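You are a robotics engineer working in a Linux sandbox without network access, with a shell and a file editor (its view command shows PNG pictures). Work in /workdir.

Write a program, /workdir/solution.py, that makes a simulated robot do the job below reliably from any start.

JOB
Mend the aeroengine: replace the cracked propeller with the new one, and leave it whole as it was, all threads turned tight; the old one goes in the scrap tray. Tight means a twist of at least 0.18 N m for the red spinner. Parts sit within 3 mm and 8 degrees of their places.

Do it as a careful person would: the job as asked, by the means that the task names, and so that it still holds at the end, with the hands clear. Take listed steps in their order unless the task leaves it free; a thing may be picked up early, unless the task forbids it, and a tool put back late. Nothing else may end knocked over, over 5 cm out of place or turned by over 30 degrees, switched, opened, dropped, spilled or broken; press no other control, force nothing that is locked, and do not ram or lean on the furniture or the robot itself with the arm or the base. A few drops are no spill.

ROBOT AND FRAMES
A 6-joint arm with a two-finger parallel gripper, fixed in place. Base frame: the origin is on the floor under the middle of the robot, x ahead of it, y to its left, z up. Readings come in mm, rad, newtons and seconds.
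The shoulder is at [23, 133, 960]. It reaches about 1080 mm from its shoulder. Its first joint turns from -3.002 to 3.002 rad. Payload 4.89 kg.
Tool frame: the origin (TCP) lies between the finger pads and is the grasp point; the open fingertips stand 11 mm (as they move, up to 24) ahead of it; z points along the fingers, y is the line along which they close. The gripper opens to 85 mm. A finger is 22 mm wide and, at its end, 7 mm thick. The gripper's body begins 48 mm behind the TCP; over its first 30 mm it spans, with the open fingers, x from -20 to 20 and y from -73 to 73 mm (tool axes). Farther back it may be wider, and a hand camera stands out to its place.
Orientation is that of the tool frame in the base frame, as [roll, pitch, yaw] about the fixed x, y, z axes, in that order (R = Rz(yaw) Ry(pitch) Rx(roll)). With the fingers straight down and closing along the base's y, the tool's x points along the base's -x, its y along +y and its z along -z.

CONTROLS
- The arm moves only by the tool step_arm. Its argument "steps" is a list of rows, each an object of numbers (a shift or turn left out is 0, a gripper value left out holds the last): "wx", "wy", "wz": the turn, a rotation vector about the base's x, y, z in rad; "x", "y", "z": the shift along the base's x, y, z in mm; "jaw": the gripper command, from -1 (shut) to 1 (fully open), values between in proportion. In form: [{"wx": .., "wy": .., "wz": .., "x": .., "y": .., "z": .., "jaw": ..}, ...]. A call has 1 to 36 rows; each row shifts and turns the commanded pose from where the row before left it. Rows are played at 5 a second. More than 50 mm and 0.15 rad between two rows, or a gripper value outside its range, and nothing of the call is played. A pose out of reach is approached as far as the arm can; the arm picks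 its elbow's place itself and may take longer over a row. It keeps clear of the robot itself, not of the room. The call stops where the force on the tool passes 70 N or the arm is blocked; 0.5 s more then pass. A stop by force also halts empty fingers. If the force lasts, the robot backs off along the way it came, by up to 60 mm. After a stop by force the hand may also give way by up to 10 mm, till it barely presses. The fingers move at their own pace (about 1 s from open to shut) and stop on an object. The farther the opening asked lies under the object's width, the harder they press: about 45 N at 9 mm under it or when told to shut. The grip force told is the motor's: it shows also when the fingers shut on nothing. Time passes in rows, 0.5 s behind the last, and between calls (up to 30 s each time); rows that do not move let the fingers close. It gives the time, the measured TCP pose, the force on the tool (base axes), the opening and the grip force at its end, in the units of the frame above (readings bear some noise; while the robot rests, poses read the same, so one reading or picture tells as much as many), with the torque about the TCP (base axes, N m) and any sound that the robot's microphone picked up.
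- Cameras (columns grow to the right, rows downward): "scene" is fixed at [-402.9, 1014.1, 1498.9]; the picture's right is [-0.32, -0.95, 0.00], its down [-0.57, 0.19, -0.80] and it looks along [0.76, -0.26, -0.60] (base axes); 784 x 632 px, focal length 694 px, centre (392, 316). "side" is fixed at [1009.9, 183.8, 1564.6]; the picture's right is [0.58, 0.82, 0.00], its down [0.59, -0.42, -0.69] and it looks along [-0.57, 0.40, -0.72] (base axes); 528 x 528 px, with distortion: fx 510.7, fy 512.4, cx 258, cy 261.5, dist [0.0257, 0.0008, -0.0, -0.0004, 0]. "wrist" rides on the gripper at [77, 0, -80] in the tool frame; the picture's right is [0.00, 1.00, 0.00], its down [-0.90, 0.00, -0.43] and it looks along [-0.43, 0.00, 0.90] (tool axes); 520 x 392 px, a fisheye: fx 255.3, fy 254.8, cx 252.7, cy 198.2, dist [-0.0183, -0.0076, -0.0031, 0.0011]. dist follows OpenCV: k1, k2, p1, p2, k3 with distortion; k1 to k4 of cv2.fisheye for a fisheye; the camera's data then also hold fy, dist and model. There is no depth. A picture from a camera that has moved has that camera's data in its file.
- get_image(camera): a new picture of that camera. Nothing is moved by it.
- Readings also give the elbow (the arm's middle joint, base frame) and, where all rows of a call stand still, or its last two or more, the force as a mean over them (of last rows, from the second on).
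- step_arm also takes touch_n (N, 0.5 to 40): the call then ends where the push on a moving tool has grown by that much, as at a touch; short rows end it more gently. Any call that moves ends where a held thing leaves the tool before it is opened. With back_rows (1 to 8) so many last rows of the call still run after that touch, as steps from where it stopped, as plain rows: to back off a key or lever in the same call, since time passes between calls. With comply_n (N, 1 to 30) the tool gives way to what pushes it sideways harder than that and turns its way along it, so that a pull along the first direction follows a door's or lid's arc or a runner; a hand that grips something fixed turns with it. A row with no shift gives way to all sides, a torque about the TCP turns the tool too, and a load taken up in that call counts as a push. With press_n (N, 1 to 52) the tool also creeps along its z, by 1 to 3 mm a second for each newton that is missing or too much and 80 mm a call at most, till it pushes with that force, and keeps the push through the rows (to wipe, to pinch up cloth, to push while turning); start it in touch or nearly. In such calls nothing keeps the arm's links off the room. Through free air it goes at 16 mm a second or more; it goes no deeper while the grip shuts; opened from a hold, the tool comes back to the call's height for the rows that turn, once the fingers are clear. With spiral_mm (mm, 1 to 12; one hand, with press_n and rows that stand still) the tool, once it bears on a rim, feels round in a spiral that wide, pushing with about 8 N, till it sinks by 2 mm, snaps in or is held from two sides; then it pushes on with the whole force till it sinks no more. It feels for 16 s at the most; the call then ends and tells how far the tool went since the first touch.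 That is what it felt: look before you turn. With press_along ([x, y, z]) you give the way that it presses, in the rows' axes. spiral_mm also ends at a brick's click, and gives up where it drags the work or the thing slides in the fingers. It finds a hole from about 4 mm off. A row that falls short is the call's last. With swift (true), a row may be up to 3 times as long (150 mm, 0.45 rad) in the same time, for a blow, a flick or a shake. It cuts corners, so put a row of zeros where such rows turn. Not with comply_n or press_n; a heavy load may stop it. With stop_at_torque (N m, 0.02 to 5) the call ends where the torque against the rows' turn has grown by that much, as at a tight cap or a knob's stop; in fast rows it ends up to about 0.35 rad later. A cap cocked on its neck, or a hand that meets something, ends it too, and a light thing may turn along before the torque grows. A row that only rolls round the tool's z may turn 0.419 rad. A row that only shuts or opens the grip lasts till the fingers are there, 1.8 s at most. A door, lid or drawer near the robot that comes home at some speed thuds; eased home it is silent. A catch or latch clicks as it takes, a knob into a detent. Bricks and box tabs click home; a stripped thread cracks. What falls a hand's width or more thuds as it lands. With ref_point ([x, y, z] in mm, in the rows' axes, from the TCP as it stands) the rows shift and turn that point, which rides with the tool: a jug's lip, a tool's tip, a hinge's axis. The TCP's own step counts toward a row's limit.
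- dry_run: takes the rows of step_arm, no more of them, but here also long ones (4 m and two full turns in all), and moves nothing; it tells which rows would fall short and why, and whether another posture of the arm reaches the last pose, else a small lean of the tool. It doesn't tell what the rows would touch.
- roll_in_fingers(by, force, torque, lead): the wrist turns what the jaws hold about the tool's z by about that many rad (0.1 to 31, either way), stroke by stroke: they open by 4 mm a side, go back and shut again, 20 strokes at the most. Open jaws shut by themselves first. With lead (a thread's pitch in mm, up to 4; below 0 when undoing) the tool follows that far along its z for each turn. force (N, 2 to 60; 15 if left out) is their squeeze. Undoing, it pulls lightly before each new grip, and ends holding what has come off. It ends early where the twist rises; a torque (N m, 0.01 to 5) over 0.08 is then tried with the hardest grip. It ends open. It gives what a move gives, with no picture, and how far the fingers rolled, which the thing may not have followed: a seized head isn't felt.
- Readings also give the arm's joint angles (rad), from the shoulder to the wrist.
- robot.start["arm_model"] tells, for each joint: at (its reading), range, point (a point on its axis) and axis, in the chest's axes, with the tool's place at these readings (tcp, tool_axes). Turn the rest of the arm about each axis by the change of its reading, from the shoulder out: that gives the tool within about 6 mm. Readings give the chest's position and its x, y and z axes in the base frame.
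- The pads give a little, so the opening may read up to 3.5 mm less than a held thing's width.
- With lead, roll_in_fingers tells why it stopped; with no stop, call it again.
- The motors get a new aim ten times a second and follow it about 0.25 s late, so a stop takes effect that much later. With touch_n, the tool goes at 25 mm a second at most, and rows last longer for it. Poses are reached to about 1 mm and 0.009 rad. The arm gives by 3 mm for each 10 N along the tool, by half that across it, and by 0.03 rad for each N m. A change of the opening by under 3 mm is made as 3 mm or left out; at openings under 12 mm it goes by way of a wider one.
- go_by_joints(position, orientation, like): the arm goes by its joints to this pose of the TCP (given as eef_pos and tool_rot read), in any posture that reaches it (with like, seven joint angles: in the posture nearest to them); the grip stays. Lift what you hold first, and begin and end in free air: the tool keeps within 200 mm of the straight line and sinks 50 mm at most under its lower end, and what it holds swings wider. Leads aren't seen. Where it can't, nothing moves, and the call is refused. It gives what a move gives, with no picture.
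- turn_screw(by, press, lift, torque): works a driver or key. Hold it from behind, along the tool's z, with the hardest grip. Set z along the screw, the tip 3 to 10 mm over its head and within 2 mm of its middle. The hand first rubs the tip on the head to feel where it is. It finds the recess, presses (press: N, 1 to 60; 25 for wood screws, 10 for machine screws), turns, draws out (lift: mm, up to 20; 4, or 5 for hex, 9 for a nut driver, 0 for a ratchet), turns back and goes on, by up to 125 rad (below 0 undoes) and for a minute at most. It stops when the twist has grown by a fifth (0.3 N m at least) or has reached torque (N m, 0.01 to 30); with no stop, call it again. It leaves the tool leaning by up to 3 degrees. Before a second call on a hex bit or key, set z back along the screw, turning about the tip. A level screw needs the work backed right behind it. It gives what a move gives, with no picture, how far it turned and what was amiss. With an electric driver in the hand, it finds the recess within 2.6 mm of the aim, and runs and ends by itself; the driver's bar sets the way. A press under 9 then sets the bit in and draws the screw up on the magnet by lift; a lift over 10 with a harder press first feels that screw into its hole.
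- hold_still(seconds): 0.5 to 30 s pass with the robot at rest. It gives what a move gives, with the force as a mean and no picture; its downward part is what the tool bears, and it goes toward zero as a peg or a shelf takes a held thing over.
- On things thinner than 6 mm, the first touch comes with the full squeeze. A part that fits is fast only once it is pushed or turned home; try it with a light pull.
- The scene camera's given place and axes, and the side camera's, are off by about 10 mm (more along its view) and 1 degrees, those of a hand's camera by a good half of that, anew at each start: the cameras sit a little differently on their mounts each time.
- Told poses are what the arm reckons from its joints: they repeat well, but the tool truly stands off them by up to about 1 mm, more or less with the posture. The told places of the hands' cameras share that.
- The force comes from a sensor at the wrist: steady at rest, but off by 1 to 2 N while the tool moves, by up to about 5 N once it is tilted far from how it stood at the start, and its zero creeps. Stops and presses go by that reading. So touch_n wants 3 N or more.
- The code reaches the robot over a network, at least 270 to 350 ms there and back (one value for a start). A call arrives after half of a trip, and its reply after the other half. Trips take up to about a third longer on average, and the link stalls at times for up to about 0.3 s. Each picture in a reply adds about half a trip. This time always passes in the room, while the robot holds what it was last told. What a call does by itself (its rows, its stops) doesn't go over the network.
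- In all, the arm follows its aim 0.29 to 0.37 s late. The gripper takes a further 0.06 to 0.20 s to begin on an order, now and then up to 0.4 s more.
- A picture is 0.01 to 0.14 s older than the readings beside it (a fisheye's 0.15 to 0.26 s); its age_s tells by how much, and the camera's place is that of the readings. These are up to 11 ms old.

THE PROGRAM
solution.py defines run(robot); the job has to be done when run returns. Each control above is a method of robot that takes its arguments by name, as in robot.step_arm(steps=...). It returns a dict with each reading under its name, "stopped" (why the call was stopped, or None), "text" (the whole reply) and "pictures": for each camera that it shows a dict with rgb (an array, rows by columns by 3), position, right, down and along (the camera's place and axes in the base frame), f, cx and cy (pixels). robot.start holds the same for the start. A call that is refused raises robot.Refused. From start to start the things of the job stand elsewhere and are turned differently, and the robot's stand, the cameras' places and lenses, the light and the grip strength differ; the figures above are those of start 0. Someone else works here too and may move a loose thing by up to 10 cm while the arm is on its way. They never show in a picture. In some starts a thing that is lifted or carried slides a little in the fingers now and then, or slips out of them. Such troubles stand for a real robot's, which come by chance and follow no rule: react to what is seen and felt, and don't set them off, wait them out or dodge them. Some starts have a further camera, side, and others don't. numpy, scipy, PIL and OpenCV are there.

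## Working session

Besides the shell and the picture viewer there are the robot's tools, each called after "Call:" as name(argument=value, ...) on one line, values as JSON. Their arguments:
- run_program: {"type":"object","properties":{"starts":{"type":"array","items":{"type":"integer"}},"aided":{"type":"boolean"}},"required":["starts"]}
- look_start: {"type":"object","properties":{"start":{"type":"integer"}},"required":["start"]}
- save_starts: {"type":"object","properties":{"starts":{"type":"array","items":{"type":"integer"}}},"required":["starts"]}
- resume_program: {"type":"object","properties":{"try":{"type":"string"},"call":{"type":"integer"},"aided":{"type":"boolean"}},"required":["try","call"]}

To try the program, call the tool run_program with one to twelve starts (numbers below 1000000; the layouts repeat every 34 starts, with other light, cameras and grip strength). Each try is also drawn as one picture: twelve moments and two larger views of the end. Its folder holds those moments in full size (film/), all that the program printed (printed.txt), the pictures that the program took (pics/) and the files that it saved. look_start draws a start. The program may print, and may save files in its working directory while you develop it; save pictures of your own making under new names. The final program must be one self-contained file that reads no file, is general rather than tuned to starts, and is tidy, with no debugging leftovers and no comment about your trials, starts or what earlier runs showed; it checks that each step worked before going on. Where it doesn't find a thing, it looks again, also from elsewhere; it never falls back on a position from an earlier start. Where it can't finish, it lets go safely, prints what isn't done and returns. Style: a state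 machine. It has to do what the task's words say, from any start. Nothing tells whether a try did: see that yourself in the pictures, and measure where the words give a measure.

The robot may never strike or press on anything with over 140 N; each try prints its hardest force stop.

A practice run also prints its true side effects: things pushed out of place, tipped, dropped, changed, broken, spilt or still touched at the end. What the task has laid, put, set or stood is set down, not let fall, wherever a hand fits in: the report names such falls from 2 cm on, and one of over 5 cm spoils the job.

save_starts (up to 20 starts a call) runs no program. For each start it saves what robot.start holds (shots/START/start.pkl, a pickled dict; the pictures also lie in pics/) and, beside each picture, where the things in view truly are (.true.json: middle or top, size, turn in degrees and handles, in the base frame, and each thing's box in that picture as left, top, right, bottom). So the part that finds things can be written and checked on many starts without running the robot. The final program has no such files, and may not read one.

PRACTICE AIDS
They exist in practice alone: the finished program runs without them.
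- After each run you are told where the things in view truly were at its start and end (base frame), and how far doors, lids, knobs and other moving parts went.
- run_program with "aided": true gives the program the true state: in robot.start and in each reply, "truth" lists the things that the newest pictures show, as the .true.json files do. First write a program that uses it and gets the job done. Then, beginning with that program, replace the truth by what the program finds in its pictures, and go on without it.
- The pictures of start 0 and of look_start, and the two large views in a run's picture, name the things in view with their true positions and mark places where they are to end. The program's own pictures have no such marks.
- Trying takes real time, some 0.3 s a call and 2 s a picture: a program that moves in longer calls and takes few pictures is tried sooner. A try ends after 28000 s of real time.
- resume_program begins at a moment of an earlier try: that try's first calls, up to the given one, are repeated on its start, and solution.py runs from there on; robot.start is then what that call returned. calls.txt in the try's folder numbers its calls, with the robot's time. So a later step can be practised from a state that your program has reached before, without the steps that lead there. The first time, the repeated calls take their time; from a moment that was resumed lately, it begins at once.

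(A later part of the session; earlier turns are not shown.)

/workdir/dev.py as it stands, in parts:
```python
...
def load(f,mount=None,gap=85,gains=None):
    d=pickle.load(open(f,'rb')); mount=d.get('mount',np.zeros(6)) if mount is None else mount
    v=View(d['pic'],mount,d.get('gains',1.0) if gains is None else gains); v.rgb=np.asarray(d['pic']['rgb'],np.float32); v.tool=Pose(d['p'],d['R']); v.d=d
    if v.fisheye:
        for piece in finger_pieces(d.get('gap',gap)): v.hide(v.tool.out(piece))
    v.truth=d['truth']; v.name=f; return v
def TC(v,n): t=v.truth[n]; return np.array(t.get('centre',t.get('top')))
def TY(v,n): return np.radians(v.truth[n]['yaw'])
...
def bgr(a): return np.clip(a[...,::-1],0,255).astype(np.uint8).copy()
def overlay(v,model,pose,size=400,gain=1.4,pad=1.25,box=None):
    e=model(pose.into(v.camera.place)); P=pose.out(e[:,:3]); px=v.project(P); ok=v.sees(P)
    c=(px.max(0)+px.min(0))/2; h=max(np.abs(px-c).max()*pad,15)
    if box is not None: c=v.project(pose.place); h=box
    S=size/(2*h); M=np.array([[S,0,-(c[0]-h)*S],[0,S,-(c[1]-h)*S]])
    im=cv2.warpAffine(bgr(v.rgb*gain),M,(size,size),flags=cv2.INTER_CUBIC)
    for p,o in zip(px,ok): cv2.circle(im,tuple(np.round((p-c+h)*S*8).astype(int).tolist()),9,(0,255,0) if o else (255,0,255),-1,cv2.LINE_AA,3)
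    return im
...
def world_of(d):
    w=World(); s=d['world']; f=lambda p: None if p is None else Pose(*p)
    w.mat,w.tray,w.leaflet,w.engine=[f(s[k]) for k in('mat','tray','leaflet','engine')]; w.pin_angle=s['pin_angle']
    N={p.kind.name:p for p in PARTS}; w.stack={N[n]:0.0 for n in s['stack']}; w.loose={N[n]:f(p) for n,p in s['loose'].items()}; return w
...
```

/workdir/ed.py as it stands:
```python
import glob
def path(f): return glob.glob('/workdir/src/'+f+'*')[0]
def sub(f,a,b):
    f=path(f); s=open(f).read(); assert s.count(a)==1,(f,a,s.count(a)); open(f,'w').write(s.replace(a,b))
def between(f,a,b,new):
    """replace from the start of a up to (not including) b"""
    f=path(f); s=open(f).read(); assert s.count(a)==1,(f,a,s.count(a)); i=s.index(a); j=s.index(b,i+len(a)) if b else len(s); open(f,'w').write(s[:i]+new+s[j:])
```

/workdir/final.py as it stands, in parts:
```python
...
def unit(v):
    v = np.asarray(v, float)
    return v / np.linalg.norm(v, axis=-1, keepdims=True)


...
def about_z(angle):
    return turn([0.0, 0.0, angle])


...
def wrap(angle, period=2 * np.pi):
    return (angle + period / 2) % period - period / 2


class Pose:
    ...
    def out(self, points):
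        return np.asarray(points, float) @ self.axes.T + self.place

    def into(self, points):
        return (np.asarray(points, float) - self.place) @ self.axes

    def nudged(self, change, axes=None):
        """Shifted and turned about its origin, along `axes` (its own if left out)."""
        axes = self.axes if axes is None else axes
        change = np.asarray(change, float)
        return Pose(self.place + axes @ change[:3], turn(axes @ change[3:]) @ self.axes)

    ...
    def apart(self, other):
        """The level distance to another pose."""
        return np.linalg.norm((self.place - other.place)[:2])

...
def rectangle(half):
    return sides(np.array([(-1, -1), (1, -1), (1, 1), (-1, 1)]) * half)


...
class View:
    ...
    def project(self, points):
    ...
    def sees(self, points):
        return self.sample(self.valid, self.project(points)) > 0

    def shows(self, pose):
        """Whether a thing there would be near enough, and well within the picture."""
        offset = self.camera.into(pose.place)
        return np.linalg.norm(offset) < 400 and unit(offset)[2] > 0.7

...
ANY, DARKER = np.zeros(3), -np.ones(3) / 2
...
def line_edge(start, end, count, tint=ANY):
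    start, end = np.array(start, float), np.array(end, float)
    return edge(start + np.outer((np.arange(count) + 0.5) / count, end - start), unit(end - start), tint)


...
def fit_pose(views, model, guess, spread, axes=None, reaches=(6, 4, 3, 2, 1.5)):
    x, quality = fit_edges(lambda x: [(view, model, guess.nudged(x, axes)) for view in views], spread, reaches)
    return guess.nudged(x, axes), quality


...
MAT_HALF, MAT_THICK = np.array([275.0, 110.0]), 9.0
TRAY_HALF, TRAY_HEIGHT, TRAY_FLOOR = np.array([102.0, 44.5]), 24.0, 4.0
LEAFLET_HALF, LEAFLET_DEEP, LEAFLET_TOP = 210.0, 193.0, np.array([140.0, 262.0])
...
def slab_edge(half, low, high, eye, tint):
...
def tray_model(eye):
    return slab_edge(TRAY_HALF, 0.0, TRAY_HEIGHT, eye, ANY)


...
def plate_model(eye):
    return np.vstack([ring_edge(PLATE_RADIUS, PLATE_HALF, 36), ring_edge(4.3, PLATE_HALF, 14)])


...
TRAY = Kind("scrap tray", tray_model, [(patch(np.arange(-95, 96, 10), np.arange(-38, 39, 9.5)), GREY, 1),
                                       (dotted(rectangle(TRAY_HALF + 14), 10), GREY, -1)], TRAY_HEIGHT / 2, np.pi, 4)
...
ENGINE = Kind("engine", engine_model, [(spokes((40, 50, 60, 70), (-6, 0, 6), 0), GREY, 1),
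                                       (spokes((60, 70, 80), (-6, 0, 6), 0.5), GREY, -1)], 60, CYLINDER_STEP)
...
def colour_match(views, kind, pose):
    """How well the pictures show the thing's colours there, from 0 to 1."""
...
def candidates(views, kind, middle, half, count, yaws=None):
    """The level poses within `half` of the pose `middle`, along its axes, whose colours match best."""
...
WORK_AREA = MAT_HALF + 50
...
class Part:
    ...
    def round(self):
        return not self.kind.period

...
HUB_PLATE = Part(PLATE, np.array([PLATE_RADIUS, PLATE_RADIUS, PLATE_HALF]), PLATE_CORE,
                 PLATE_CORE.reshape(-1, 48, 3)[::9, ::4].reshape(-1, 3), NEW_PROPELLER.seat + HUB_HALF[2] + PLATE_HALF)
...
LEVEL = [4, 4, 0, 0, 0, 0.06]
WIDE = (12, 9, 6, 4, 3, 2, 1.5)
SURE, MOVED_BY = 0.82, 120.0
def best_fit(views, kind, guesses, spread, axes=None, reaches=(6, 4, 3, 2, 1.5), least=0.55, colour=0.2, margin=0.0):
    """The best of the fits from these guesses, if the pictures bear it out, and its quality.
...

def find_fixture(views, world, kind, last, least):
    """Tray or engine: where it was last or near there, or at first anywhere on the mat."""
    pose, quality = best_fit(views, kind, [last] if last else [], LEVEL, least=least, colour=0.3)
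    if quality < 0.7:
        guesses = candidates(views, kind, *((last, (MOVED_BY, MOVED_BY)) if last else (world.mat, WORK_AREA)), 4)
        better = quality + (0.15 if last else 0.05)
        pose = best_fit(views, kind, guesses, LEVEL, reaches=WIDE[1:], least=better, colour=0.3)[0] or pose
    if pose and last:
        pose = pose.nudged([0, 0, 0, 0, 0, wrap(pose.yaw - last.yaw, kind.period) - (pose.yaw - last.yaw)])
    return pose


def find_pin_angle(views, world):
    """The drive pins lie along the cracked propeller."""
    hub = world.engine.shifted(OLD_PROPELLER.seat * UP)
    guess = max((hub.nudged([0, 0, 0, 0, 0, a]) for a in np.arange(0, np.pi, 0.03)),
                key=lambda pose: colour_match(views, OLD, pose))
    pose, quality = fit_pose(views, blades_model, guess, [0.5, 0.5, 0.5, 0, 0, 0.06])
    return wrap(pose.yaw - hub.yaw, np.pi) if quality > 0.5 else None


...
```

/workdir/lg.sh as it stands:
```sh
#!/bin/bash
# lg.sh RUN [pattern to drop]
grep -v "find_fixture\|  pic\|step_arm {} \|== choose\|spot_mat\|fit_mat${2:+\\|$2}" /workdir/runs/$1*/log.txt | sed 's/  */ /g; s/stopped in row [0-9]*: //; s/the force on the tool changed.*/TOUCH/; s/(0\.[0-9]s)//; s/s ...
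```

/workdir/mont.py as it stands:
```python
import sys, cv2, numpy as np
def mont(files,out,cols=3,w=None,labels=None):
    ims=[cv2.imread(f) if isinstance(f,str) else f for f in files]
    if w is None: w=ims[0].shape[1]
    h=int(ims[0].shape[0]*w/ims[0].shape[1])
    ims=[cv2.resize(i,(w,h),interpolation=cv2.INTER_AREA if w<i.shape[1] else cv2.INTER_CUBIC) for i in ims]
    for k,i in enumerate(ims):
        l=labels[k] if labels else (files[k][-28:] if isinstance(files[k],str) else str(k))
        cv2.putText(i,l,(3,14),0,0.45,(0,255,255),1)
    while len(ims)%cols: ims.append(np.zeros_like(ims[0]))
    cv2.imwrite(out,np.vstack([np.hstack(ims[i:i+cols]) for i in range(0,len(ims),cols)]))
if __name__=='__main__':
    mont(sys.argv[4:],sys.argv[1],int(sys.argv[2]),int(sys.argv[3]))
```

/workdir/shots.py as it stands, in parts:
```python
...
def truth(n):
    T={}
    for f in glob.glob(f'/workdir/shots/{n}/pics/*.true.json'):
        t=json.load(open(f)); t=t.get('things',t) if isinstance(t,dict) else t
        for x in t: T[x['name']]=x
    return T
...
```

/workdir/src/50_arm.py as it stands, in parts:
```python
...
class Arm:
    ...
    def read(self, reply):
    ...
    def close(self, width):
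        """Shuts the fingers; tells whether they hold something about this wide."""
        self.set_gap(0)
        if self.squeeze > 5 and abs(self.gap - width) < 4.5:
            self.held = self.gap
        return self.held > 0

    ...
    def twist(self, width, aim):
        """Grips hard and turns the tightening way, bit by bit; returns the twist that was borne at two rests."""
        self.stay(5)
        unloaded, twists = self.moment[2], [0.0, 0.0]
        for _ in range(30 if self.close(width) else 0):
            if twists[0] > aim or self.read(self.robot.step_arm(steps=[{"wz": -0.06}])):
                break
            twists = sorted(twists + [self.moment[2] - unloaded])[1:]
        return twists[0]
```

```bash
cd /workdir && python3 - <<'E'
from ed import *
sub('50','''        for _ in range(30 if self.close(width) else 0):
            if twists[0] > aim or self.read(self.robot.step_arm(steps=[{"wz": -0.06}])):
''','''        for _ in range(36 if self.close(width) else 0):
            stroke = 0.01 if self.moment[2] - unloaded > aim else 0.05
            if twists[0] > aim or self.read(self.robot.step_arm(steps=[{"wz": -stroke}])):
''')
E
grep "scrap tray\|  pic" runs/029_start79/log.txt | sed 's/  */ /g' | grep -B1 "tray" | grep -v '^--' | cut -c1-200; echo; grep "scrap tray\|  pic" runs/029_start86/log.txt | sed 's/  */ /g' | grep -B1 "tray" | grep -v '^--'| cut -c1-200; cat dev.py; grep "hub plate" runs/029_start87/log.txt | grep "TRUTH\|in_hand" | sed 's/  */ /g' | cut -c1-150
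```

```text
 40 #20 pic 6 P[586.8 530.4 968.1][-179.7 0. -145.5]
 40 #20 find_fixture scrap tray None 0.45 -> P[686.8 404.8 789.9][ 0. 0. 44.7] q0.89 (0.1s)
 44 #24 pic 7 P[605.1 516.1 964.3][ 179.6 0. -147. ]
 44 #24 find_fixture scrap tray P[686.8 404.8 789.9][ 0. 0. 44.7] 0.45 -> P[687.4 404.9 789.9][ 0. 0. 44.9] q0.92 (0.0s)
 50 #28 pic 8 P[588.6 527.4 982.5][-179.9 -0. -152.4]
 50 #28 find_fixture scrap tray P[687.4 404.9 789.9][ 0. 0. 44.9] 0.45 -> P[686.9 404.7 789.9][ 0. 0. 44.9] q0.91 (0.0s)
 233 #55 pic 12 P[587.6 527.9 972.1][ 179.9 -0. -134.5]
 233 #55 find_fixture scrap tray P[686.9 404.7 789.9][ 0. 0. 44.9] 0.45 -> P[687.3 404.6 789.9][ 0. 0. 44.8] q0.95 (0.0s)
 281 #82 pic 16 P[587.7 527.7 958.7][-179.8 0.1 -62.4]
 281 #82 find_fixture scrap tray P[687.3 404.6 789.9][ 0. 0. 44.8] 0.45 -> P[687.1 406.1 789.9][ 0. 0. 44.6] q0.87 (0.0s)
 300 #92 pic 18 P[687.8 407.3 873.3][-179.9 -0.2 -135.1]
 300 #92 find_fixture scrap tray P[687.1 406.1 789.9][ 0. 0. 44.6] 0.45 -> P[638.5 354.5 789.9][ 0. 0. 44.7] q0.65 q0.54 q0.77 q0.65 q0.83 (0.1s)
 302 #94 pic 19 P[639.6 356.1 873.3][ 179.7 -0.5 -135.1]
 302 #94 find_fixture scrap tray P[638.5 354.5 789.9][ 0. 0. 44.7] 0.45 -> None q0.47 q0.32 q0.47 q0.34 q0.34 (0.1s)
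 318 #102 pic 20 P[603.5 539.9 995. ][ 180. -0.1 -145.1]
 318 #102 find_fixture scrap tray P[638.5 354.5 789.9][ 0. 0. 44.7] 0.45 -> P[690.5 407.7 789.9][ 0. 0. 44.7] q0.54 q0.86 (0.1s)
 321 #104 pic 21 P[692.4 409.2 872.9][-179.8 -0.6 -135.2]
 321 #104 find_fixture scrap tray P[690.5 407.7 789.9][ 0. 0. 44.7] 0.45 -> P[689.5 407.2 789.9][ 0. 0. 44.8] q0.58 q0.64 q0.68 q0.65 q0.72 (0.1s)
 338 #113 pic 22 P[689.8 408.4 874. ][ 179.8 -0.8 -135.2]
 338 #113 find_fixture scrap tray P[689.5 407.2 789.9][ 0. 0. 44.8] 0.45 -> P[690.2 405.5 789.9][ 0. 0. 44.8] q0.48 q0.81 q0.57 q0.44 q0.31 (0.1s)
 368 #129 pic 25 P[587. 527.2 950.6][-179.9 0. -62.8]
 368 #129 find_fixture scrap tray P[690.2 405.5 789.9][ 0. 0. 44.8] 0.45 -> P[687.3 405.9 789.9][ 0. 0. 44.6] q0.93 (0.0s)
 416 #155 pic 28 P[587.1 527.4 950.4][-179.9 -0.3 -116.5]
 416 #155 find_fixture scrap tray P[687.3 405.9 789.9][ 0. 0. 44.6] 0.45 -> P[687.1 405.2 789.9][ 0. 0. 44.7] q0.94 (0.0s)
 476 #179 pic 31 P[586.8 528.2 951.4][-180. 0. -152.1]
 476 #179 find_fixture scrap tray P[687.1 405.2 789.9][ 0. 0. 44.7] 0.45 -> P[687.4 404.8 789.9][ 0. 0. 45.1] q0.81 (0.0s)
 621 #201 pic 32 P[604.1 539.2 994.7][ 180. -0.4 -145.4]
 621 #201 find_fixture scrap tray P[687.4 404.8 789.9][ 0. 0. 45.1] 0.45 -> P[687.3 404.9 789.9][ 0. 0. 44.7] q0.97 (0.0s)
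 638 #210 pic 33 P[705.1 412.5 995.8][-179.8 -0. -157.4]
 638 #210 find_fixture scrap tray P[687.3 404.9 789.9][ 0. 0. 44.7] 0.45 -> P[688.2 403.5 789.9][ 0. 0. 44.6] q0.64 q0.53 q0.47 q0.43 q0.42 (0.1s)

 41 #20 pic 6 P[591.5 530.6 968.4][-179.9 0.3 -145.9]
 41 #20 find_fixture scrap tray None 0.45 -> P[771.7 380.3 789.9][ 0. 0. 42.8] q1.00 (0.1s)
 53 #28 pic 8 P[593.2 527.4 983.1][-179.9 0.1 -142. ]
 53 #28 find_fixture scrap tray P[771.7 380.3 789.9][ 0. 0. 42.8] 0.45 -> P[771.2 380.3 789.9][ 0. 0. 42.7] q0.72 (0.0s)
 229 #53 pic 12 P[593.2 527. 971.5][ 180. 0.5 -141.6]
 229 #53 find_fixture scrap tray P[771.2 380.3 789.9][ 0. 0. 42.7] 0.45 -> P[771.7 380. 789.9][ 0. 0. 42.8] q0.92 (0.0s)
 250 #65 pic 14 P[725.6 486.9 869.6][ 179.8 -0. -142. ]
 250 #65 find_fixture scrap tray P[771.7 380. 789.9][ 0. 0. 42.8] 0.45 -> P[771.2 380.6 789.9][ 0. 0. 43.2] q0.91 (0.0s)
 267 #74 pic 15 P[725.1 486.9 870.6][-180. 0.3 -141.9]
 267 #74 find_fixture scrap tray P[771.2 380.6 789.9][ 0. 0. 43.2] 0.45 -> P[771.2 380.5 789.9][ 0. 0. 43.3] q0.93 (0.0s)
 276 #80 pic 16 P[593. 528.3 958.6][179.9 0.1 164.9]
 276 #80 find_fixture scrap tray P[771.2 380.5 789.9][ 0. 0. 43.3] 0.45 -> P[772.4 378.4 789.9][ 0. 0. 43.3] q0.79 (0.0s)
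 294 #90 pic 18 P[772.9 379.7 873.9][-179.7 -0.6 -136.8]
 294 #90 find_fixture scrap tray P[772.4 378.4 789.9][ 0. 0. 43.3] 0.45 -> P[771.1 380.1 789.9][ 0. 0. 43.3] q0.65 q0.46 q0.57 q0.52 q0.42 (0.1s)
 310 #98 pic 19 P[772.5 382.7 874.3][ 179.9 -1.1 -136.9]
 310 #98 find_fixture scrap tray P[771.1 380.1 789.9][ 0. 0. 43.3] 0.45 -> P[770.4 381.4 789.9][ 0. 0. 43.2] q0.59 q0.67 q0.40 q0.58 q0.43 (0.1s)
 339 #114 pic 22 P[594.9 528. 951.6][179.8 -1. 164.3]
 339 #114 find_fixture scrap tray P[770.4 381.4 789.9][ 0. 0. 43.2] 0.45 -> None q0.36 q0.37 q0.16 q0.22 q0.23 (0.1s)
 369 #127 pic 23 P[725.2 487.7 869.7][ 179.9 -0.2 -159.3]
 369 #127 find_fixture scrap tray P[770.4 381.4 789.9][ 0. 0. 43.2] 0.45 -> P[771.2 380.4 789.9][ 0. 0. 43.2] q1.00 (0.0s)
 386 #137 pic 25 P[593.5 529.6 950.7][ 179.8 -0.5 -159.4]
 386 #137 find_fixture scrap tray P[771.2 380.4 789.9][ 0. 0. 43.2] 0.45 -> P[771.1 379.8 789.9][ 0. 0. 43.] q0.70 (0.0s)
 431 #162 pic 28 P[593.6 528.6 951.8][-179.7 -0.4 -142.2]
 431 #162 find_fixture scrap tray P[771.1 379.8 789.9][ 0. 0. 43.] 0.45 -> P[771.6 379.9 789.9][ 0. 0. 42.5] q0.78 (0.0s)
 568 #180 pic 29 P[610.1 538.8 994.8][-180. 0. -145.9]
 568 #180 find_fixture scrap tray P[771.6 379.9 789.9][ 0. 0. 42.5] 0.45 -> P[771.5 379.5 789.9][ 0. 0. 43.2] q0.94 (0.0s)
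 585 #189 pic 30 P[790.8 385.3 994.7][ 180. -0.2 -161.6]
 585 #189 find_fixture scrap tray P[771.5 379.5 789.9][ 0. 0. 43.2] 0.45 -> P[753.4 365.9 789.9][ 0. 0. 43.4] q0.64 q0.81 q0.63 q0.81 q0.50 (0.1s)
 593 #194 pic 31 P[609.9 539.1 995. ][ 179.8 0.3 -145.5]
 593 #194 find_fixture scrap tray P[753.4 365.9 789.9][ 0. 0. 43.4] 0.45 -> P[773.6 381.8 789.9][ 0. 0. 42.7] q0.69 q0.94 (0.1s)
 599 #198 pic 32 P[772. 378.8 874.8][-179.9 -0.4 -137.2]
 599 #198 find_fixture scrap tray P[773.6 381.8 789.9][ 0. 0. 42.7] 0.45 -> P[772.1 382.6 789.9][ 0. 0. 42.6] q0.68 q0.41 q0.77 q0.48 q0.53 (0.1s)
 615 #207 pic 34 P[773.2 383.3 874.1][-179.8 -0.3 -137.2]
 615 #207 find_fixture scrap tray P[772.1 382.6 789.9][ 0. 0. 42.6] 0.45 -> P[770.4 381.4 789.9][ 0. 0. 43.2] q0.57 q0.50 q0.58 q0.56 q0.56 (0.1s)
 632 #216 pic 35 P[770. 381.7 874.4][ 179.9 -0.7 -136.7]
 632 #216 find_fixture scrap tray P[770.4 381.4 789.9][ 0. 0. 43.2] 0.45 -> P[769.6 381.8 789.9][ 0. 0. 43.3] q0.67 q0.77 q0.48 q0.41 q0.41 (0.1s)
 635 #218 pic 36 P[609.7 539.2 995. ][-179.9 0.2 -145.7]
 635 #218 find_fixture scrap tray P[769.6 381.8 789.9][ 0. 0. 43.3] 0.45 -> P[771. 380.2 789.9][ 0. 0. 43.] q1.00 (0.0s)
 652 #227 pic 37 P[790.7 385.7 995.2][ 179.9 0. -161.1]
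 652 #227 find_fixture scrap tray P[771. 380.2 789.9][ 0. 0. 43.] 0.45 -> P[770.6 381.1 789.9][ 0. 0. 43.1] q0.67 q0.64 q0.59 q0.59 q0.48 (0.1s)
import glob,pickle,os,sys,time,json
import numpy as np
np.set_printoptions(suppress=True, precision=2, linewidth=200)
for _f in sorted(glob.glob('/workdir/src/*.py')): exec(compile(open(_f).read(),_f,'exec'))
from mont import mont
def load(f,mount=None,gap=85,gains=None):
    d=pickle.load(open(f,'rb')); mount=d.get('mount',np.zeros(6)) if mount is None else mount
    v=View(d['pic'],mount,d.get('gains',1.0) if gains is None else gains); v.rgb=np.asarray(d['pic']['rgb'],np.float32); v.tool=Pose(d['p'],d['R']); v.d=d
    if v.fisheye:
        for piece in finger_pieces(d.get('gap',gap)): v.hide(v.tool.out(piece))
    v.truth=d['truth']; v.name=f; return v
def TC(v,n): t=v.truth[n]; return np.array(t.get('centre',t.get('top')))
def TY(v,n): return np.radians(v.truth[n]['yaw'])
def TP(v,n): return Pose(TC(v,n),about_z(TY(v,n)))
def bgr(a): return np.clip(a[...,::-1],0,255).astype(np.uint8).copy()
def overlay(v,model,pose,size=400,gain=1.4,pad=1.25,box=None):
    e=model(pose.into(v.camera.place)); P=pose.out(e[:,:3]); px=v.project(P); ok=v.sees(P)
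    c=(px.max(0)+px.min(0))/2; h=max(np.abs(px-c).max()*pad,15)
    if box is not None: c=v.project(pose.place); h=box
    S=size/(2*h); M=np.array([[S,0,-(c[0]-h)*S],[0,S,-(c[1]-h)*S]])
    im=cv2.warpAffine(bgr(v.rgb*gain),M,(size,size),flags=cv2.INTER_CUBIC)
    for p,o in zip(px,ok): cv2.circle(im,tuple(np.round((p-c+h)*S*8).astype(int).tolist()),9,(0,255,0) if o else (255,0,255),-1,cv2.LINE_AA,3)
    return im
MO=pickle.load(open('/workdir/mounts.pkl','rb'))
def gapof(f):
    t=os.path.basename(f)[3:-4]; n=int(os.path.basename(f)[:2])
    if n<5 or '009' in f: return 85
    return 30 if t in('off','lift','carry','low','grip','over','in') else 47
def L(f):
    f=glob.glob('/workdir/runs/'+f+'*.pkl')[0]; r=f.split('/')[-2]
    return load(f,MO[r],gapof(f)) if r in MO else load(f)
def world_of(d):
    w=World(); s=d['world']; f=lambda p: None if p is None else Pose(*p)
    w.mat,w.tray,w.leaflet,w.engine=[f(s[k]) for k in('mat','tray','leaflet','engine')]; w.pin_angle=s['pin_angle']
    N={p.kind.name:p for p in PARTS}; w.stack={N[n]:0.0 for n in s['stack']}; w.loose={N[n]:f(p) for n,p in s['loose'].items()}; return w
class FakeRobot:
    def __init__(s,n=0): s.start=pickle.load(open(f'/workdir/shots/{n}/start.pkl','rb'))
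def eul(p): return np.degrees(Rotation.from_matrix(p.axes).as_euler('xyz')).round(1)
def lean(tool,mat): a=-mat.axes.T@tool.axes[:,2]; return np.degrees(np.arctan2(a[:2],a[2])).round()
 298 #89 TRUTH hub plate [643. 610. 950.] -97.0 0
 298 #89 find_in_hand P[642.6 609.3 970.6][-180. 0.1 -133. ] hub plate P[-0.2 0. 19.9][179.9 -0.1 -36.1] -> P[-0.8 -0.2 19.5][-179.9 -0.1 -36.1] q0.92
 302 #91 TRUTH hub plate [766. 552. 848.] -115.0 0
 302 #91 find_in_hand P[765.2 550.9 868. ][ 179.7 0.1 -151.1] hub plate P[-0.8 -0.2 19.5][-179.9 -0.1 -36.1] -> P[-0.8 -0.1 19.5][-179.9 -0.2 -36.1] q
 319 #100 TRUTH hub plate [765. 551. 793.] -115.0 0
 431 #160 TRUTH hub plate [766. 551. 847.] -97.0 0
 431 #160 find_in_hand P[765.6 550.5 869.9][ 179.9 -0.1 -169.4] hub plate P[-0.1 -0. 22. ][-179.9 0. -54.4] -> P[ 0. -0.1 21.9][-179.9 -0.1 -54.4] q0.
 436 #164 TRUTH hub plate [643. 612. 929.] -79.0 0
 436 #164 find_in_hand P[642.3 611.1 952. ][-180. 0.1 -151.6] hub plate P[ 0. -0.1 21.9][-179.9 -0.1 -54.4] -> P[ 0.1 -0.2 21.7][-179.8 -0.1 -54.4] q0
 457 #175 TRUTH hub plate [643. 610. 895.] -79.0 0
```

```bash
cd /workdir && cat > t40.py <<'E'
from dev import *
ims=[]
for f,wrong in (('029_start86/030',[753.4,365.9,43.4]),('029_start79/018',[638.5,354.5,44.7]),('029_start79/033',None)):
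    v=load('runs/'+f+'.pkl'); w=world_of(v.d)
    im=cv2.resize(bgr(v.rgb*1.3),None,fx=1.4,fy=1.4,interpolation=cv2.INTER_CUBIC)
    for pose,c in ((w.tray,(0,255,0)),(wrong and Pose([*wrong[:2],w.level],about_z(np.radians(wrong[2]))),(0,0,255))):
        if not pose: continue
        P=pose.out(tray_model(pose.into(v.camera.place))[:,:3])
        for p,o in zip(v.project(P),v.sees(P)): cv2.circle(im,tuple(np.round((p+.5)*1.4).astype(int).tolist()),2,c if o else (255,0,255),-1)
    ims.append(im)
v=load('runs/029_start87/024.pkl')
for n in range(20,30):
    v=load('runs/029_start87/%03d.pkl'%n); w=world_of(v.d)
    if HUB_PLATE in w.loose and v.tool.apart(w.loose[HUB_PLATE])<8: break
o=overlay(v,lambda e: plate_model(e)[:1],w.loose[HUB_PLATE],size=549,box=50)
ims.append(np.pad(o,((0,0),(0,ims[0].shape[1]-549),(0,0))))
cv2.imwrite('v/a.png',np.vstack([np.hstack(ims[:2]),np.hstack(ims[2:])]))
E
python3 t40.py
```

```text
(no output)
```

View /workdir/v/a.png

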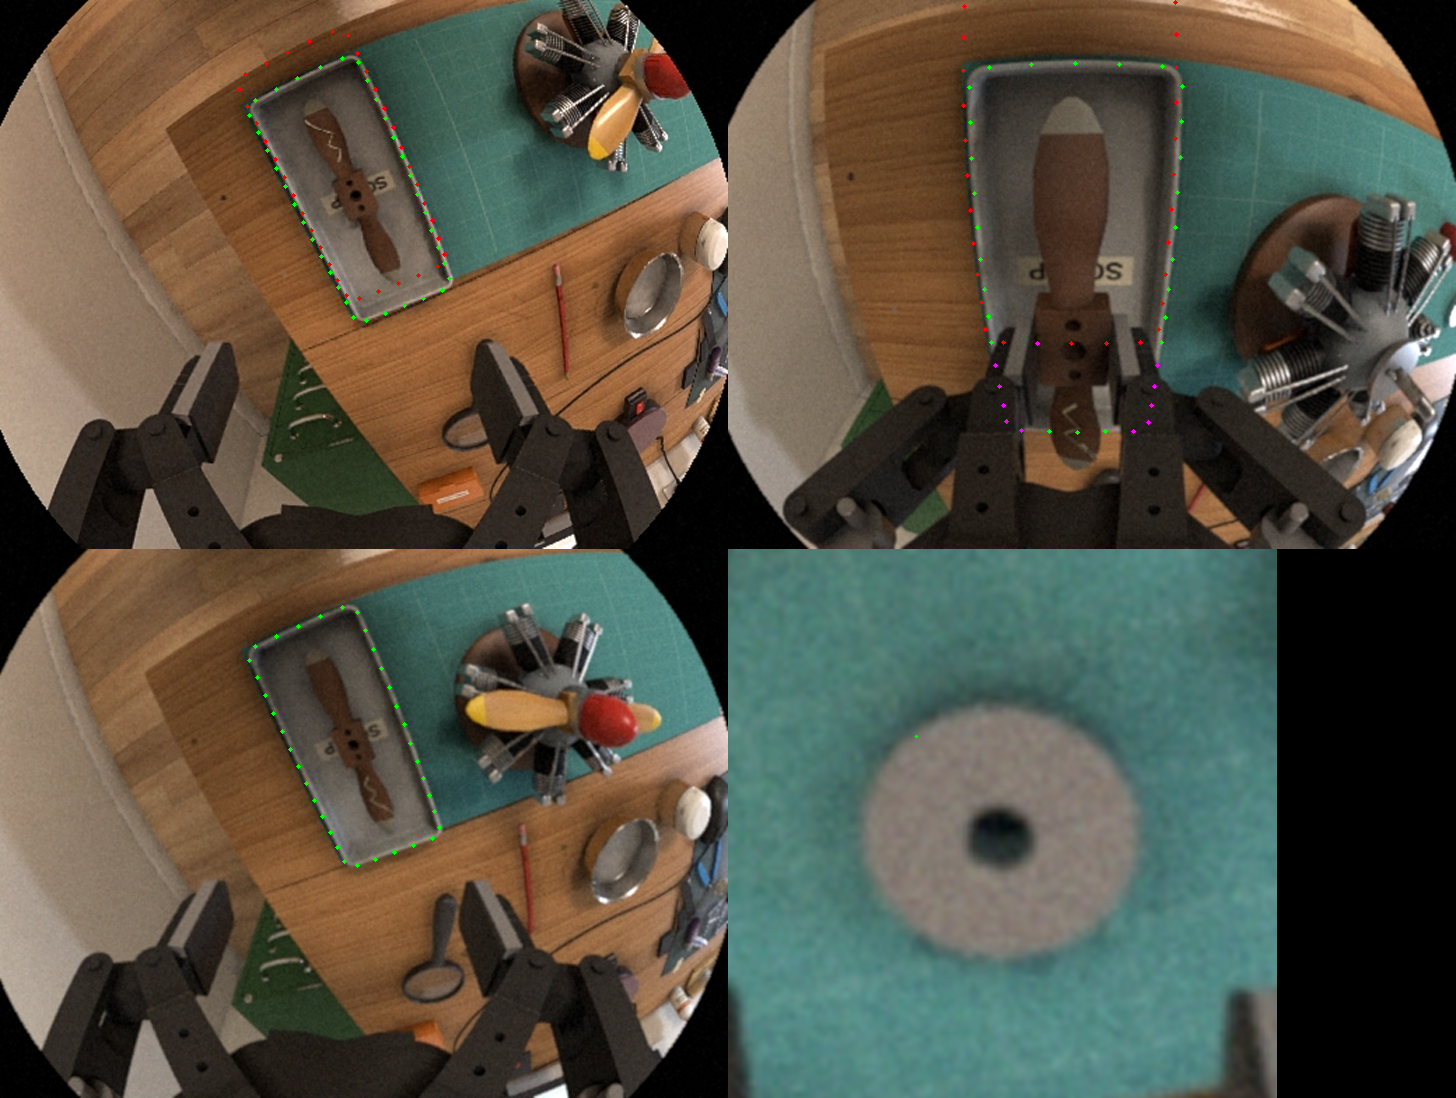

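```bash
cd /workdir && cat > t41.py <<'E'
from dev import *
import random
random.seed(1)
fs=sorted(glob.glob('runs/02[359]_*/*.pkl')); random.shuffle(fs)
V=[]
for f in fs:
    d=pickle.load(open(f,'rb'))
    if not d['world'] or d['world']['tray'] is None or 'scrap tray' not in d['truth']: continue
    v=load(f); w=world_of(v.d)
    t=v.truth['scrap tray']; c=TC(v,'scrap tray')
    if v.shows(w.tray) and np.linalg.norm(c[:2]-w.tray.place[:2])<8: v.w=w; V.append(v)
    if len(V)>=150: break
print(len(V), V[0].truth['scrap tray'])
pickle.dump([v.name for v in V],open('v/trayviews.pkl','wb'))
def mk(hx,hy,top,low,lx=0):
    def model(eye):
        edges=[]
        for start,end in rectangle(np.array([hx,hy])):
            along=unit(end-start); out=np.array([along[1],-along[0]])
            near=(eye[:2]-start)@out>lx*eye[2]/top
            z=low if near else top; sh=-out*lx*near
            edges.append(line_edge([*(start+sh),z],[*(end+sh),z],int(np.linalg.norm(end-start)/15),ANY))
        return np.vstack(edges)
    return model
for p in [(102,44.5,24,0),(103,45.5,24,0),(104,46.5,24,0),(103,45.5,22,0),(103,45.5,26,0),(104,46,24,24),(103,45.5,24,24),(104,46.5,24,0,3),(103,45.5,24,0,2),(102,45.5,24,0),(104,45.5,24,0)]:
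    q=np.array([fit_pose([v],mk(*p),v.w.tray,LEVEL)[1] for v in V]); near=np.array([v.tool.apart(v.w.tray)<60 for v in V])
    print(p,np.percentile(q[near],[5,25,50]),np.percentile(q[~near],[5,25,50]),near.sum())
E
python3 t41.py
```

```text
150 {'name': 'scrap tray', 'centre': [776.0, 534.0, 801.0], 'size': [90.0, 205.0, 24.0], 'yaw': -44.0, 'tilt': 0, 'foot_top_z': [789.0, 813.0]}
(102, 44.5, 24, 0) [0.52 0.58 0.61] [0.56 0.75 0.86] 27
(103, 45.5, 24, 0) [0.55 0.63 0.76] [0.49 0.57 0.65] 27
(104, 46.5, 24, 0) [0.5  0.6  0.76] [0.42 0.52 0.57] 27
(103, 45.5, 22, 0) [0.57 0.83 0.87] [0.66 0.8  0.88] 27
(103, 45.5, 26, 0) [0.53 0.61 0.75] [0.45 0.52 0.58] 27
(104, 46, 24, 24) [0.51 0.58 0.75] [0.47 0.58 0.66] 27
(103, 45.5, 24, 24) [0.55 0.63 0.76] [0.49 0.62 0.72] 27
(104, 46.5, 24, 0, 3) [0.5  0.57 0.76] [0.47 0.55 0.63] 27
(103, 45.5, 24, 0, 2) [0.55 0.63 0.76] [0.6  0.82 0.91] 27
(102, 45.5, 24, 0) [0.54 0.67 0.71] [0.5  0.56 0.61] 27
(104, 45.5, 24, 0) [0.48 0.56 0.68] [0.49 0.54 0.59] 27
```

```bash
cd /workdir && cat > t42.py <<'E'
from dev import *
V=[]
for f in pickle.load(open('v/trayviews.pkl','rb')):
    v=load(f); v.w=world_of(v.d); V.append(v)
def mk(hx,hy,top,low,lx=0):
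    def model(eye):
        edges=[]
        for start,end in rectangle(np.array([hx,hy])):
            along=unit(end-start); out=np.array([along[1],-along[0]])
            near=(eye[:2]-start)@out>lx*eye[2]/top
            z=low if near else top; sh=-out*lx*near
            edges.append(line_edge([*(start+sh),z],[*(end+sh),z],int(np.linalg.norm(end-start)/15),ANY))
        return np.vstack(edges)
    return model
near=np.array([v.tool.apart(v.w.tray)<60 for v in V])
for p in [(102.5,45,24,0),(102.5,45,23,0),(102.5,45,22,0),(102.5,45,21,0),(102.5,45,20,0),(102.5,45,22,1),(102.5,45,22,2),(103,45.5,23,0,1),(103,45.5,22,0,1),(103,45.5,21,0,1),(102.5,45,23,0,1),(102.5,45,22,0,1),(102,44.5,22,0),(102,44.5,23,0)]:
    q=np.array([fit_pose([v],mk(*p),v.w.tray,LEVEL)[1] for v in V])
    print(p,np.percentile(q[near],[5,25,50]),np.percentile(q[~near],[5,25,50]),near.sum())
c=np.array([colour_match([v],TRAY,v.w.tray) for v in V]); print(np.percentile(c[near],[0,5,25,50]),np.percentile(c[~near],[0,5,25,50]))
E
python3 t42.py
```

```text
(102.5, 45, 24, 0) [0.6  0.83 0.93] [0.53 0.63 0.7 ] 27
(102.5, 45, 23, 0) [0.59 0.65 0.81] [0.59 0.77 0.88] 27
(102.5, 45, 22, 0) [0.54 0.56 0.58] [0.66 0.81 0.88] 27
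(102.5, 45, 21, 0) [0.59 0.76 0.79] [0.54 0.74 0.84] 27
(102.5, 45, 20, 0) [0.63 0.79 0.82] [0.55 0.67 0.79] 27
(102.5, 45, 22, 1) [0.54 0.56 0.58] [0.65 0.81 0.87] 27
(102.5, 45, 22, 2) [0.54 0.56 0.58] [0.63 0.76 0.85] 27
(103, 45.5, 23, 0, 1) [0.8  0.83 0.89] [0.64 0.82 0.92] 27
(103, 45.5, 22, 0, 1) [0.57 0.83 0.88] [0.71 0.82 0.89] 27
(103, 45.5, 21, 0, 1) [0.48 0.54 0.66] [0.55 0.73 0.82] 27
(102.5, 45, 23, 0, 1) [0.59 0.65 0.81] [0.63 0.81 0.88] 27
(102.5, 45, 22, 0, 1) [0.54 0.56 0.58] [0.6  0.74 0.84] 27
(102, 44.5, 22, 0) [0.81 0.84 0.9 ] [0.59 0.78 0.89] 27
(102, 44.5, 23, 0) [0.5  0.64 0.79] [0.66 0.83 0.89] 27
[0.46 0.5  0.56 0.59] [0.3  0.35 0.48 0.74]
```

```bash
cd /workdir && python3 - <<'E'
from ed import *
sub('30','np.array([102.0, 44.5]), 24.0, 4.0','np.array([103.0, 45.5]), 24.0, 4.0')
sub('30','slab_edge(TRAY_HALF, 0.0, TRAY_HEIGHT, eye, ANY)','slab_edge(TRAY_HALF, 1.0, TRAY_HEIGHT - 1.5, eye, ANY)')
between('65','def find_fixture','def find_pin_angle','''def find_fixture(views, world, kind, last, least):
    """Tray or engine: where it was last, unless both outline and colours fit better near there; at first anywhere."""
    pose, quality = best_fit(views, kind, [last] if last else [], LEVEL, least=least, colour=0.3)
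    if quality < 0.7:
        guesses = candidates(views, kind, *((last, (MOVED_BY, MOVED_BY)) if last else (world.mat, WORK_AREA)), 4)
        better = quality + (0.15 if last else 0.05)
        colour = max(0.3, colour_match(views, kind, pose) if pose else 0)
        pose = best_fit(views, kind, guesses, LEVEL, reaches=WIDE[1:], least=better, colour=colour)[0] or pose
    if pose and last:
        pose = pose.nudged([0, 0, 0, 0, 0, wrap(pose.yaw - last.yaw, kind.period) - (pose.yaw - last.yaw)])
    return pose


''')
E
cat > t43.py <<'E'
from dev import *
from multiprocessing import Pool
def one(f):
    d=pickle.load(open(f,'rb'))
    if not d['world'] or d['world']['tray'] is None or 'scrap tray' not in d['truth']: return None
    v=load(f); w=world_of(v.d); c=TC(v,'scrap tray')
    true=Pose([*c[:2],w.level],about_z(TY(v,'scrap tray')+np.pi/2))
    if not v.shows(true): return None
    rng=np.random.default_rng(len(f)+int(f[-7:-4])); out=[]
    for mag in (1.5,rng.uniform(30,100)):
        a=rng.uniform(0,7); last=true.nudged([mag*np.cos(a),mag*np.sin(a),0,0,0,rng.normal()*mag/300])
        p=find_fixture([v],w,TRAY,last,0.45)
        out.append(np.nan if p is None else p.apart(true))
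    return f,out,v.tool.apart(true)
if __name__=='__main__':
    fs=sorted(glob.glob('runs/02[359]_*/*.pkl'))
    R=[r for r in Pool(os.cpu_count()).map(one,fs,chunksize=8) if r]
    e=np.array([r[1] for r in R]); near=np.array([r[2]<60 for r in R])
    for k in (0,1):
        for m in (near,~near): x=e[m,k]; print(k,len(x),'none',np.isnan(x).sum(),'ok',(x<7).sum(),'wrong',(x>=7).sum())
    print([(r[0][5:],round(r[1][0])) for r in R if r[1][0]>=7])
E
time python3 t43.py
python3 - <<'E'
import glob,pickle,numpy as np
n=0
for d in sorted(glob.glob('/workdir/runs/0[12]*')):
    fs=sorted(glob.glob(d+'/[0-9][0-9][0-9].pkl'))
    if len(fs)<20: continue
    n+=1
    T=[pickle.load(open(f,'rb'))['truth'] for f in (fs[2],fs[-1])]
    for k in ('scrap tray','model aeroengine'):
        if all(k in t for t in T):
            a,b=[np.array(t[k].get('centre',t[k].get('top')))[:2] for t in T]
            if np.linalg.norm(a-b)>6: print(d,k,a,b)
print(n)
E
```

```text
0 113 none 0 ok 113 wrong 0
0 381 none 9 ok 369 wrong 3
1 113 none 5 ok 83 wrong 25
1 381 none 66 ok 246 wrong 69
[('023_start62/042.pkl', 11), ('023_start62/044.pkl', 15), ('023_start62/047.pkl', 16)]
/workdir/runs/019_start56 scrap tray [821. 459.] [896. 370.]
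/workdir/runs/019_start56 model aeroengine [666. 631.] [733. 527.]
79
real	0m31.789s
user	0m58.799s
sys	0m3.688s
```

```bash
cd /workdir && ./lg.sh 019_start56 | grep -n "TRUTH model\|!!\|==" | head -30 | cut -c1-160; cat runs/019_start56/printed.txt | head -5 | cut -c1-200
cat > t44.py <<'E'
from dev import *
from multiprocessing import Pool
def ff2(views, world, kind, last, least):
    guesses = candidates(views, kind, *((last, (MOVED_BY, MOVED_BY)) if last else (world.mat, WORK_AREA)), 4)
    fits = [fit_pose(views, kind.model, last, LEVEL)] if last else []
    fits += [fit_pose(views, kind.model, guess, LEVEL, reaches=WIDE[1:]) for guess in guesses]
    return [(p,q,colour_match(views,kind,p)) for p,q in fits]
def one(f):
    d=pickle.load(open(f,'rb'))
    if not d['world'] or d['world']['tray'] is None or 'scrap tray' not in d['truth']: return []
    v=load(f); w=world_of(v.d); c=TC(v,'scrap tray'); R=[]
    for kind,true in ((TRAY,Pose([*c[:2],w.level],about_z(TY(v,'scrap tray')+np.pi/2))),(ENGINE,w.engine)):
        if not v.shows(true): continue
        rng=np.random.default_rng(len(f)+int(f[-7:-4])); out=[]
        for mag in (1.5,rng.uniform(20,100)):
            a=rng.uniform(0,7); last=true.nudged([mag*np.cos(a),mag*np.sin(a),0,0,0,rng.normal()*mag/300])
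            p=find_fixture([v],w,kind,last,0.45)
            R.append((f,kind.name,mag>2,np.nan if p is None else p.apart(true),[(p.apart(true),q,c) for p,q,c in ff2([v],w,kind,last,0.45)],v.tool.apart(true)))
    return R
if __name__=='__main__':
    fs=sorted(glob.glob('runs/02[359]_*/*.pkl'))
    R=[x for r in Pool(os.cpu_count()).map(one,fs,chunksize=8) for x in r]
    pickle.dump(R,open('v/ff.pkl','wb'))
E
time python3 t44.py
cat > t45.py <<'E'
import pickle,numpy as np
R=pickle.load(open('v/ff.pkl','rb'))
def rep(name,f):
    s=name
    for kind in ('scrap tray','engine'):
        for moved in (0,1):
            x=np.array([f(r) for r in R if r[1]==kind and r[2]==moved]); lim=7 if kind!='engine' else 4
            s+=' | %s%d n%d none %d wrong %d'%(kind[:3],moved,len(x),np.isnan(x).sum(),(x>=lim).sum())
    print(s)
rep('now',lambda r:r[3])
for wc in (0.5,1,2):
  for bonus in (0.1,0.2,0.3):
    for least in (0.45,):
      def f(r):
        o=[(q+wc*c+bonus*(k==0),e) for k,(e,q,c) in enumerate(r[4]) if q>least+0.15*(k>0) and c>0.3]
        return max(o)[1] if o else np.nan
      rep('%s %s'%(wc,bonus),f)
E
python3 t45.py
```

```text
1: 0 #0 == survey
3: 10 #4 == measure
9: 41 #18 == find
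11: 47 #22 == grasp
19: 70 #34 == set_down
29: 95 #45 == grasp
39: 254 #59 == set_down
49: 278 #72 == grasp
58: 305 #86 == set_down
70: 327 #98 == grasp
79: 347 #109 == set_down
81: 356 #112 !! set_down a move was cut short (the arm was blocked; the commanded pose is now the measured one)
82: 356 #112 == recover
84: 364 #116 TRUTH model aeroengine [667. 628. 917.] -127.0 1
90: 364 #116 == set_down
92: 368 #117 !! set_down a move was cut short (the force on the tool passed its limit at 79 N (the readings are from after the stop); the commanded pose is now 
93: 368 #117 == recover
95: 381 #123 TRUTH model aeroengine [733. 527. 854.] -124.0 5
100: 381 #123 == find
143: 446 #149 !! find the cracked propeller is not to be seen
144: 446 #149 == recover
148: 459 #155 == find
191: 521 #181 !! find the cracked propeller is not to be seen
192: 521 #181 == recover
196: 533 #187 == find
239: 594 #213 !! find the cracked propeller is not to be seen
240: 594 #213 == recover
244: 607 #219 == find
285: 666 #245 !! find the cracked propeller is not to be seen
286: 666 #245 == recover
Trouble in set_down: a move was cut short (stopped in row 4: the arm was blocked; the commanded pose is now the measured one).
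Trouble in set_down: a move was cut short (stopped in row 10: the force on the tool passed its limit at 79 N (the readings are from after the stop); the commanded pose is now the measured one).
Trouble in find: the cracked propeller is not to be seen.
Trouble in find: the cracked propeller is not to be seen.
Trouble in find: the cracked propeller is not to be seen.
now | scr0 n494 none 9 wrong 3 | scr1 n494 none 79 wrong 106 | eng0 n773 none 93 wrong 0 | eng1 n773 none 235 wrong 0
0.5 0.1 | scr0 n494 none 9 wrong 5 | scr1 n494 none 79 wrong 79 | eng0 n773 none 93 wrong 0 | eng1 n773 none 235 wrong 0
0.5 0.2 | scr0 n494 none 9 wrong 4 | scr1 n494 none 79 wrong 79 | eng0 n773 none 93 wrong 0 | eng1 n773 none 235 wrong 0
0.5 0.3 | scr0 n494 none 9 wrong 3 | scr1 n494 none 79 wrong 79 | eng0 n773 none 93 wrong 0 | eng1 n773 none 235 wrong 0
1 0.1 | scr0 n494 none 9 wrong 5 | scr1 n494 none 79 wrong 74 | eng0 n773 none 93 wrong 0 | eng1 n773 none 235 wrong 0
1 0.2 | scr0 n494 none 9 wrong 4 | scr1 n494 none 79 wrong 74 | eng0 n773 none 93 wrong 0 | eng1 n773 none 235 wrong 0
1 0.3 | scr0 n494 none 9 wrong 3 | scr1 n494 none 79 wrong 74 | eng0 n773 none 93 wrong 0 | eng1 n773 none 235 wrong 0
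2 0.1 | scr0 n494 none 9 wrong 9 | scr1 n494 none 79 wrong 73 | eng0 n773 none 93 wrong 0 | eng1 n773 none 235 wrong 0
2 0.2 | scr0 n494 none 9 wrong 4 | scr1 n494 none 79 wrong 73 | eng0 n773 none 93 wrong 0 | eng1 n773 none 235 wrong 0
2 0.3 | scr0 n494 none 9 wrong 3 | scr1 n494 none 79 wrong 73 | eng0 n773 none 93 wrong 0 | eng1 n773 none 235 wrong 0
real	3m15.551s
user	6m15.832s
sys	0m8.217s
```

```bash
cd /workdir && cat >> t45.py <<'E'
print()
def f(r):
    o=[(q+c+0.15*(k==0),e) for k,(e,q,c) in enumerate(r[4]) if q>0.45+0.15*(k>0) and c>0.3]
    return max(o)[1] if o else np.nan
N=[r for r in R if r[1]=='scrap tray' and r[2] and r[5]<60]
print(len(N),sum(r[3]>=7 for r in N),sum(f(r)>=7 for r in N))
for r in [r for r in N if f(r)>=7][:14]: print(r[0][5:],round(r[5]),[(round(e),round(q,2),round(c,2)) for e,q,c in r[4]])
for r in [r for r in R if r[1]=='scrap tray' and not r[2] and f(r)>=7]: print(r[0][5:],round(r[5]),[(round(e),round(q,2),round(c,2)) for e,q,c in r[4]])
E
python3 t45.py | tail -22 | sed 's/np.float64//g; s/np.float32//g; s/(\([0-9.-]*\))/\1/g'
```

```text
2 0.3 | scr0 n494 none 9 wrong 3 | scr1 n494 none 79 wrong 73 | eng0 n773 none 93 wrong 0 | eng1 n773 none 235 wrong 0

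113 30 19
023_start51/018.pkl 4 [(81, 0.3, -0.26), (190, 0.2, 0.45), (39, 0.76, 0.54), (182, 0.42, 0.38), (2, 0.56, 0.56)]
023_start51/019.pkl 3 [(72, 0.19, 0.28), (4, 0.48, 0.75), (12, 0.53, 0.54), (31, 0.51, 0.54), (53, 0.72, 0.51)]
023_start52/019.pkl 4 [(70, 0.25, 0.09), (47, 0.79, 0.55), (2, 0.55, 0.56), (30, 0.46, 0.46), (48, 0.2, 0.4)]
023_start62/030.pkl 4 [(39, 0.25, -0.06), (2, 0.64, 0.54), (59, 0.79, 0.57), (40, 0.86, 0.51), (78, 0.82, 0.53)]
023_start66/025.pkl 2 [(49, 0.5, -0.03), (164, 0.15, 0.34), (43, 0.73, 0.54), (22, 0.77, 0.48), (64, 0.8, 0.51)]
025_start65/023.pkl 4 [(77, 0.36, 0.04), (3, 0.59, 0.74), (28, 0.67, 0.52), (19, 0.64, 0.52), (48, 0.49, 0.49)]
025_start69/019.pkl 2 [(70, 0.33, 0.26), (7, 0.42, 0.76), (24, 0.48, 0.51), (27, 0.66, 0.52), (11, 0.37, 0.57)]
025_start72/025.pkl 4 [(49, 0.55, -0.04), (38, 0.5, 0.53), (3, 0.61, 0.54), (58, 0.3, 0.53), (27, 0.69, 0.5)]
025_start73/018.pkl 1 [(82, 0.17, -0.23), (182, 0.25, 0.4), (176, 0.13, 0.42), (51, 0.76, 0.49), (202, 0.17, 0.22)]
025_start74/018.pkl 2 [(81, 0.19, -0.26), (187, 0.16, 0.43), (194, 0.22, 0.4), (185, 0.17, 0.44), (38, 0.74, 0.59)]
025_start75/024.pkl 2 [(53, 0.26, 0.21), (51, 0.76, 0.51), (5, 0.71, 0.53), (169, 0.21, 0.27), (18, 0.7, 0.49)]
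025_start77/018.pkl 3 [(80, 0.22, -0.23), (39, 0.31, 0.53), (2, 0.63, 0.52), (60, 0.83, 0.54), (190, 0.33, 0.36)]
029_start78/018.pkl 5 [(83, 0.26, -0.31), (44, 0.69, 0.57), (180, 0.2, 0.38), (185, 0.2, 0.34), (21, 0.76, 0.53)]
029_start79/033.pkl 19 [(75, 0.3, 0.09), (4, 0.6, 0.78), (16, 0.71, 0.6), (22, 0.53, 0.6), (41, 0.62, 0.52)]
023_start62/042.pkl 143 [(2, 1.0, 0.3), (11, 0.76, 0.49), (31, 0.73, 0.37), (51, 0.64, 0.34), (71, 0.63, 0.28)]
023_start62/044.pkl 144 [(2, 1.0, 0.29), (15, 0.79, 0.35), (32, 0.77, 0.29), (52, 0.72, 0.28), (7, 0.9, 0.24)]
023_start62/047.pkl 144 [(2, 0.96, 0.28), (16, 0.85, 0.45), (31, 0.72, 0.36), (54, 0.68, 0.29), (74, 0.63, 0.22)]
025_start68/027.pkl 138 [(3, 0.8, 0.4), (13, 0.76, 0.44), (88, 0.48, 0.35), (8, 0.96, 0.42), (133, 0.23, 0.09)]
029_start87/021.pkl 156 [(2, 0.62, 0.5), (5, 0.54, 0.63), (24, 0.91, 0.42), (19, 0.43, 0.53), (11, 0.12, 0.5)]
```

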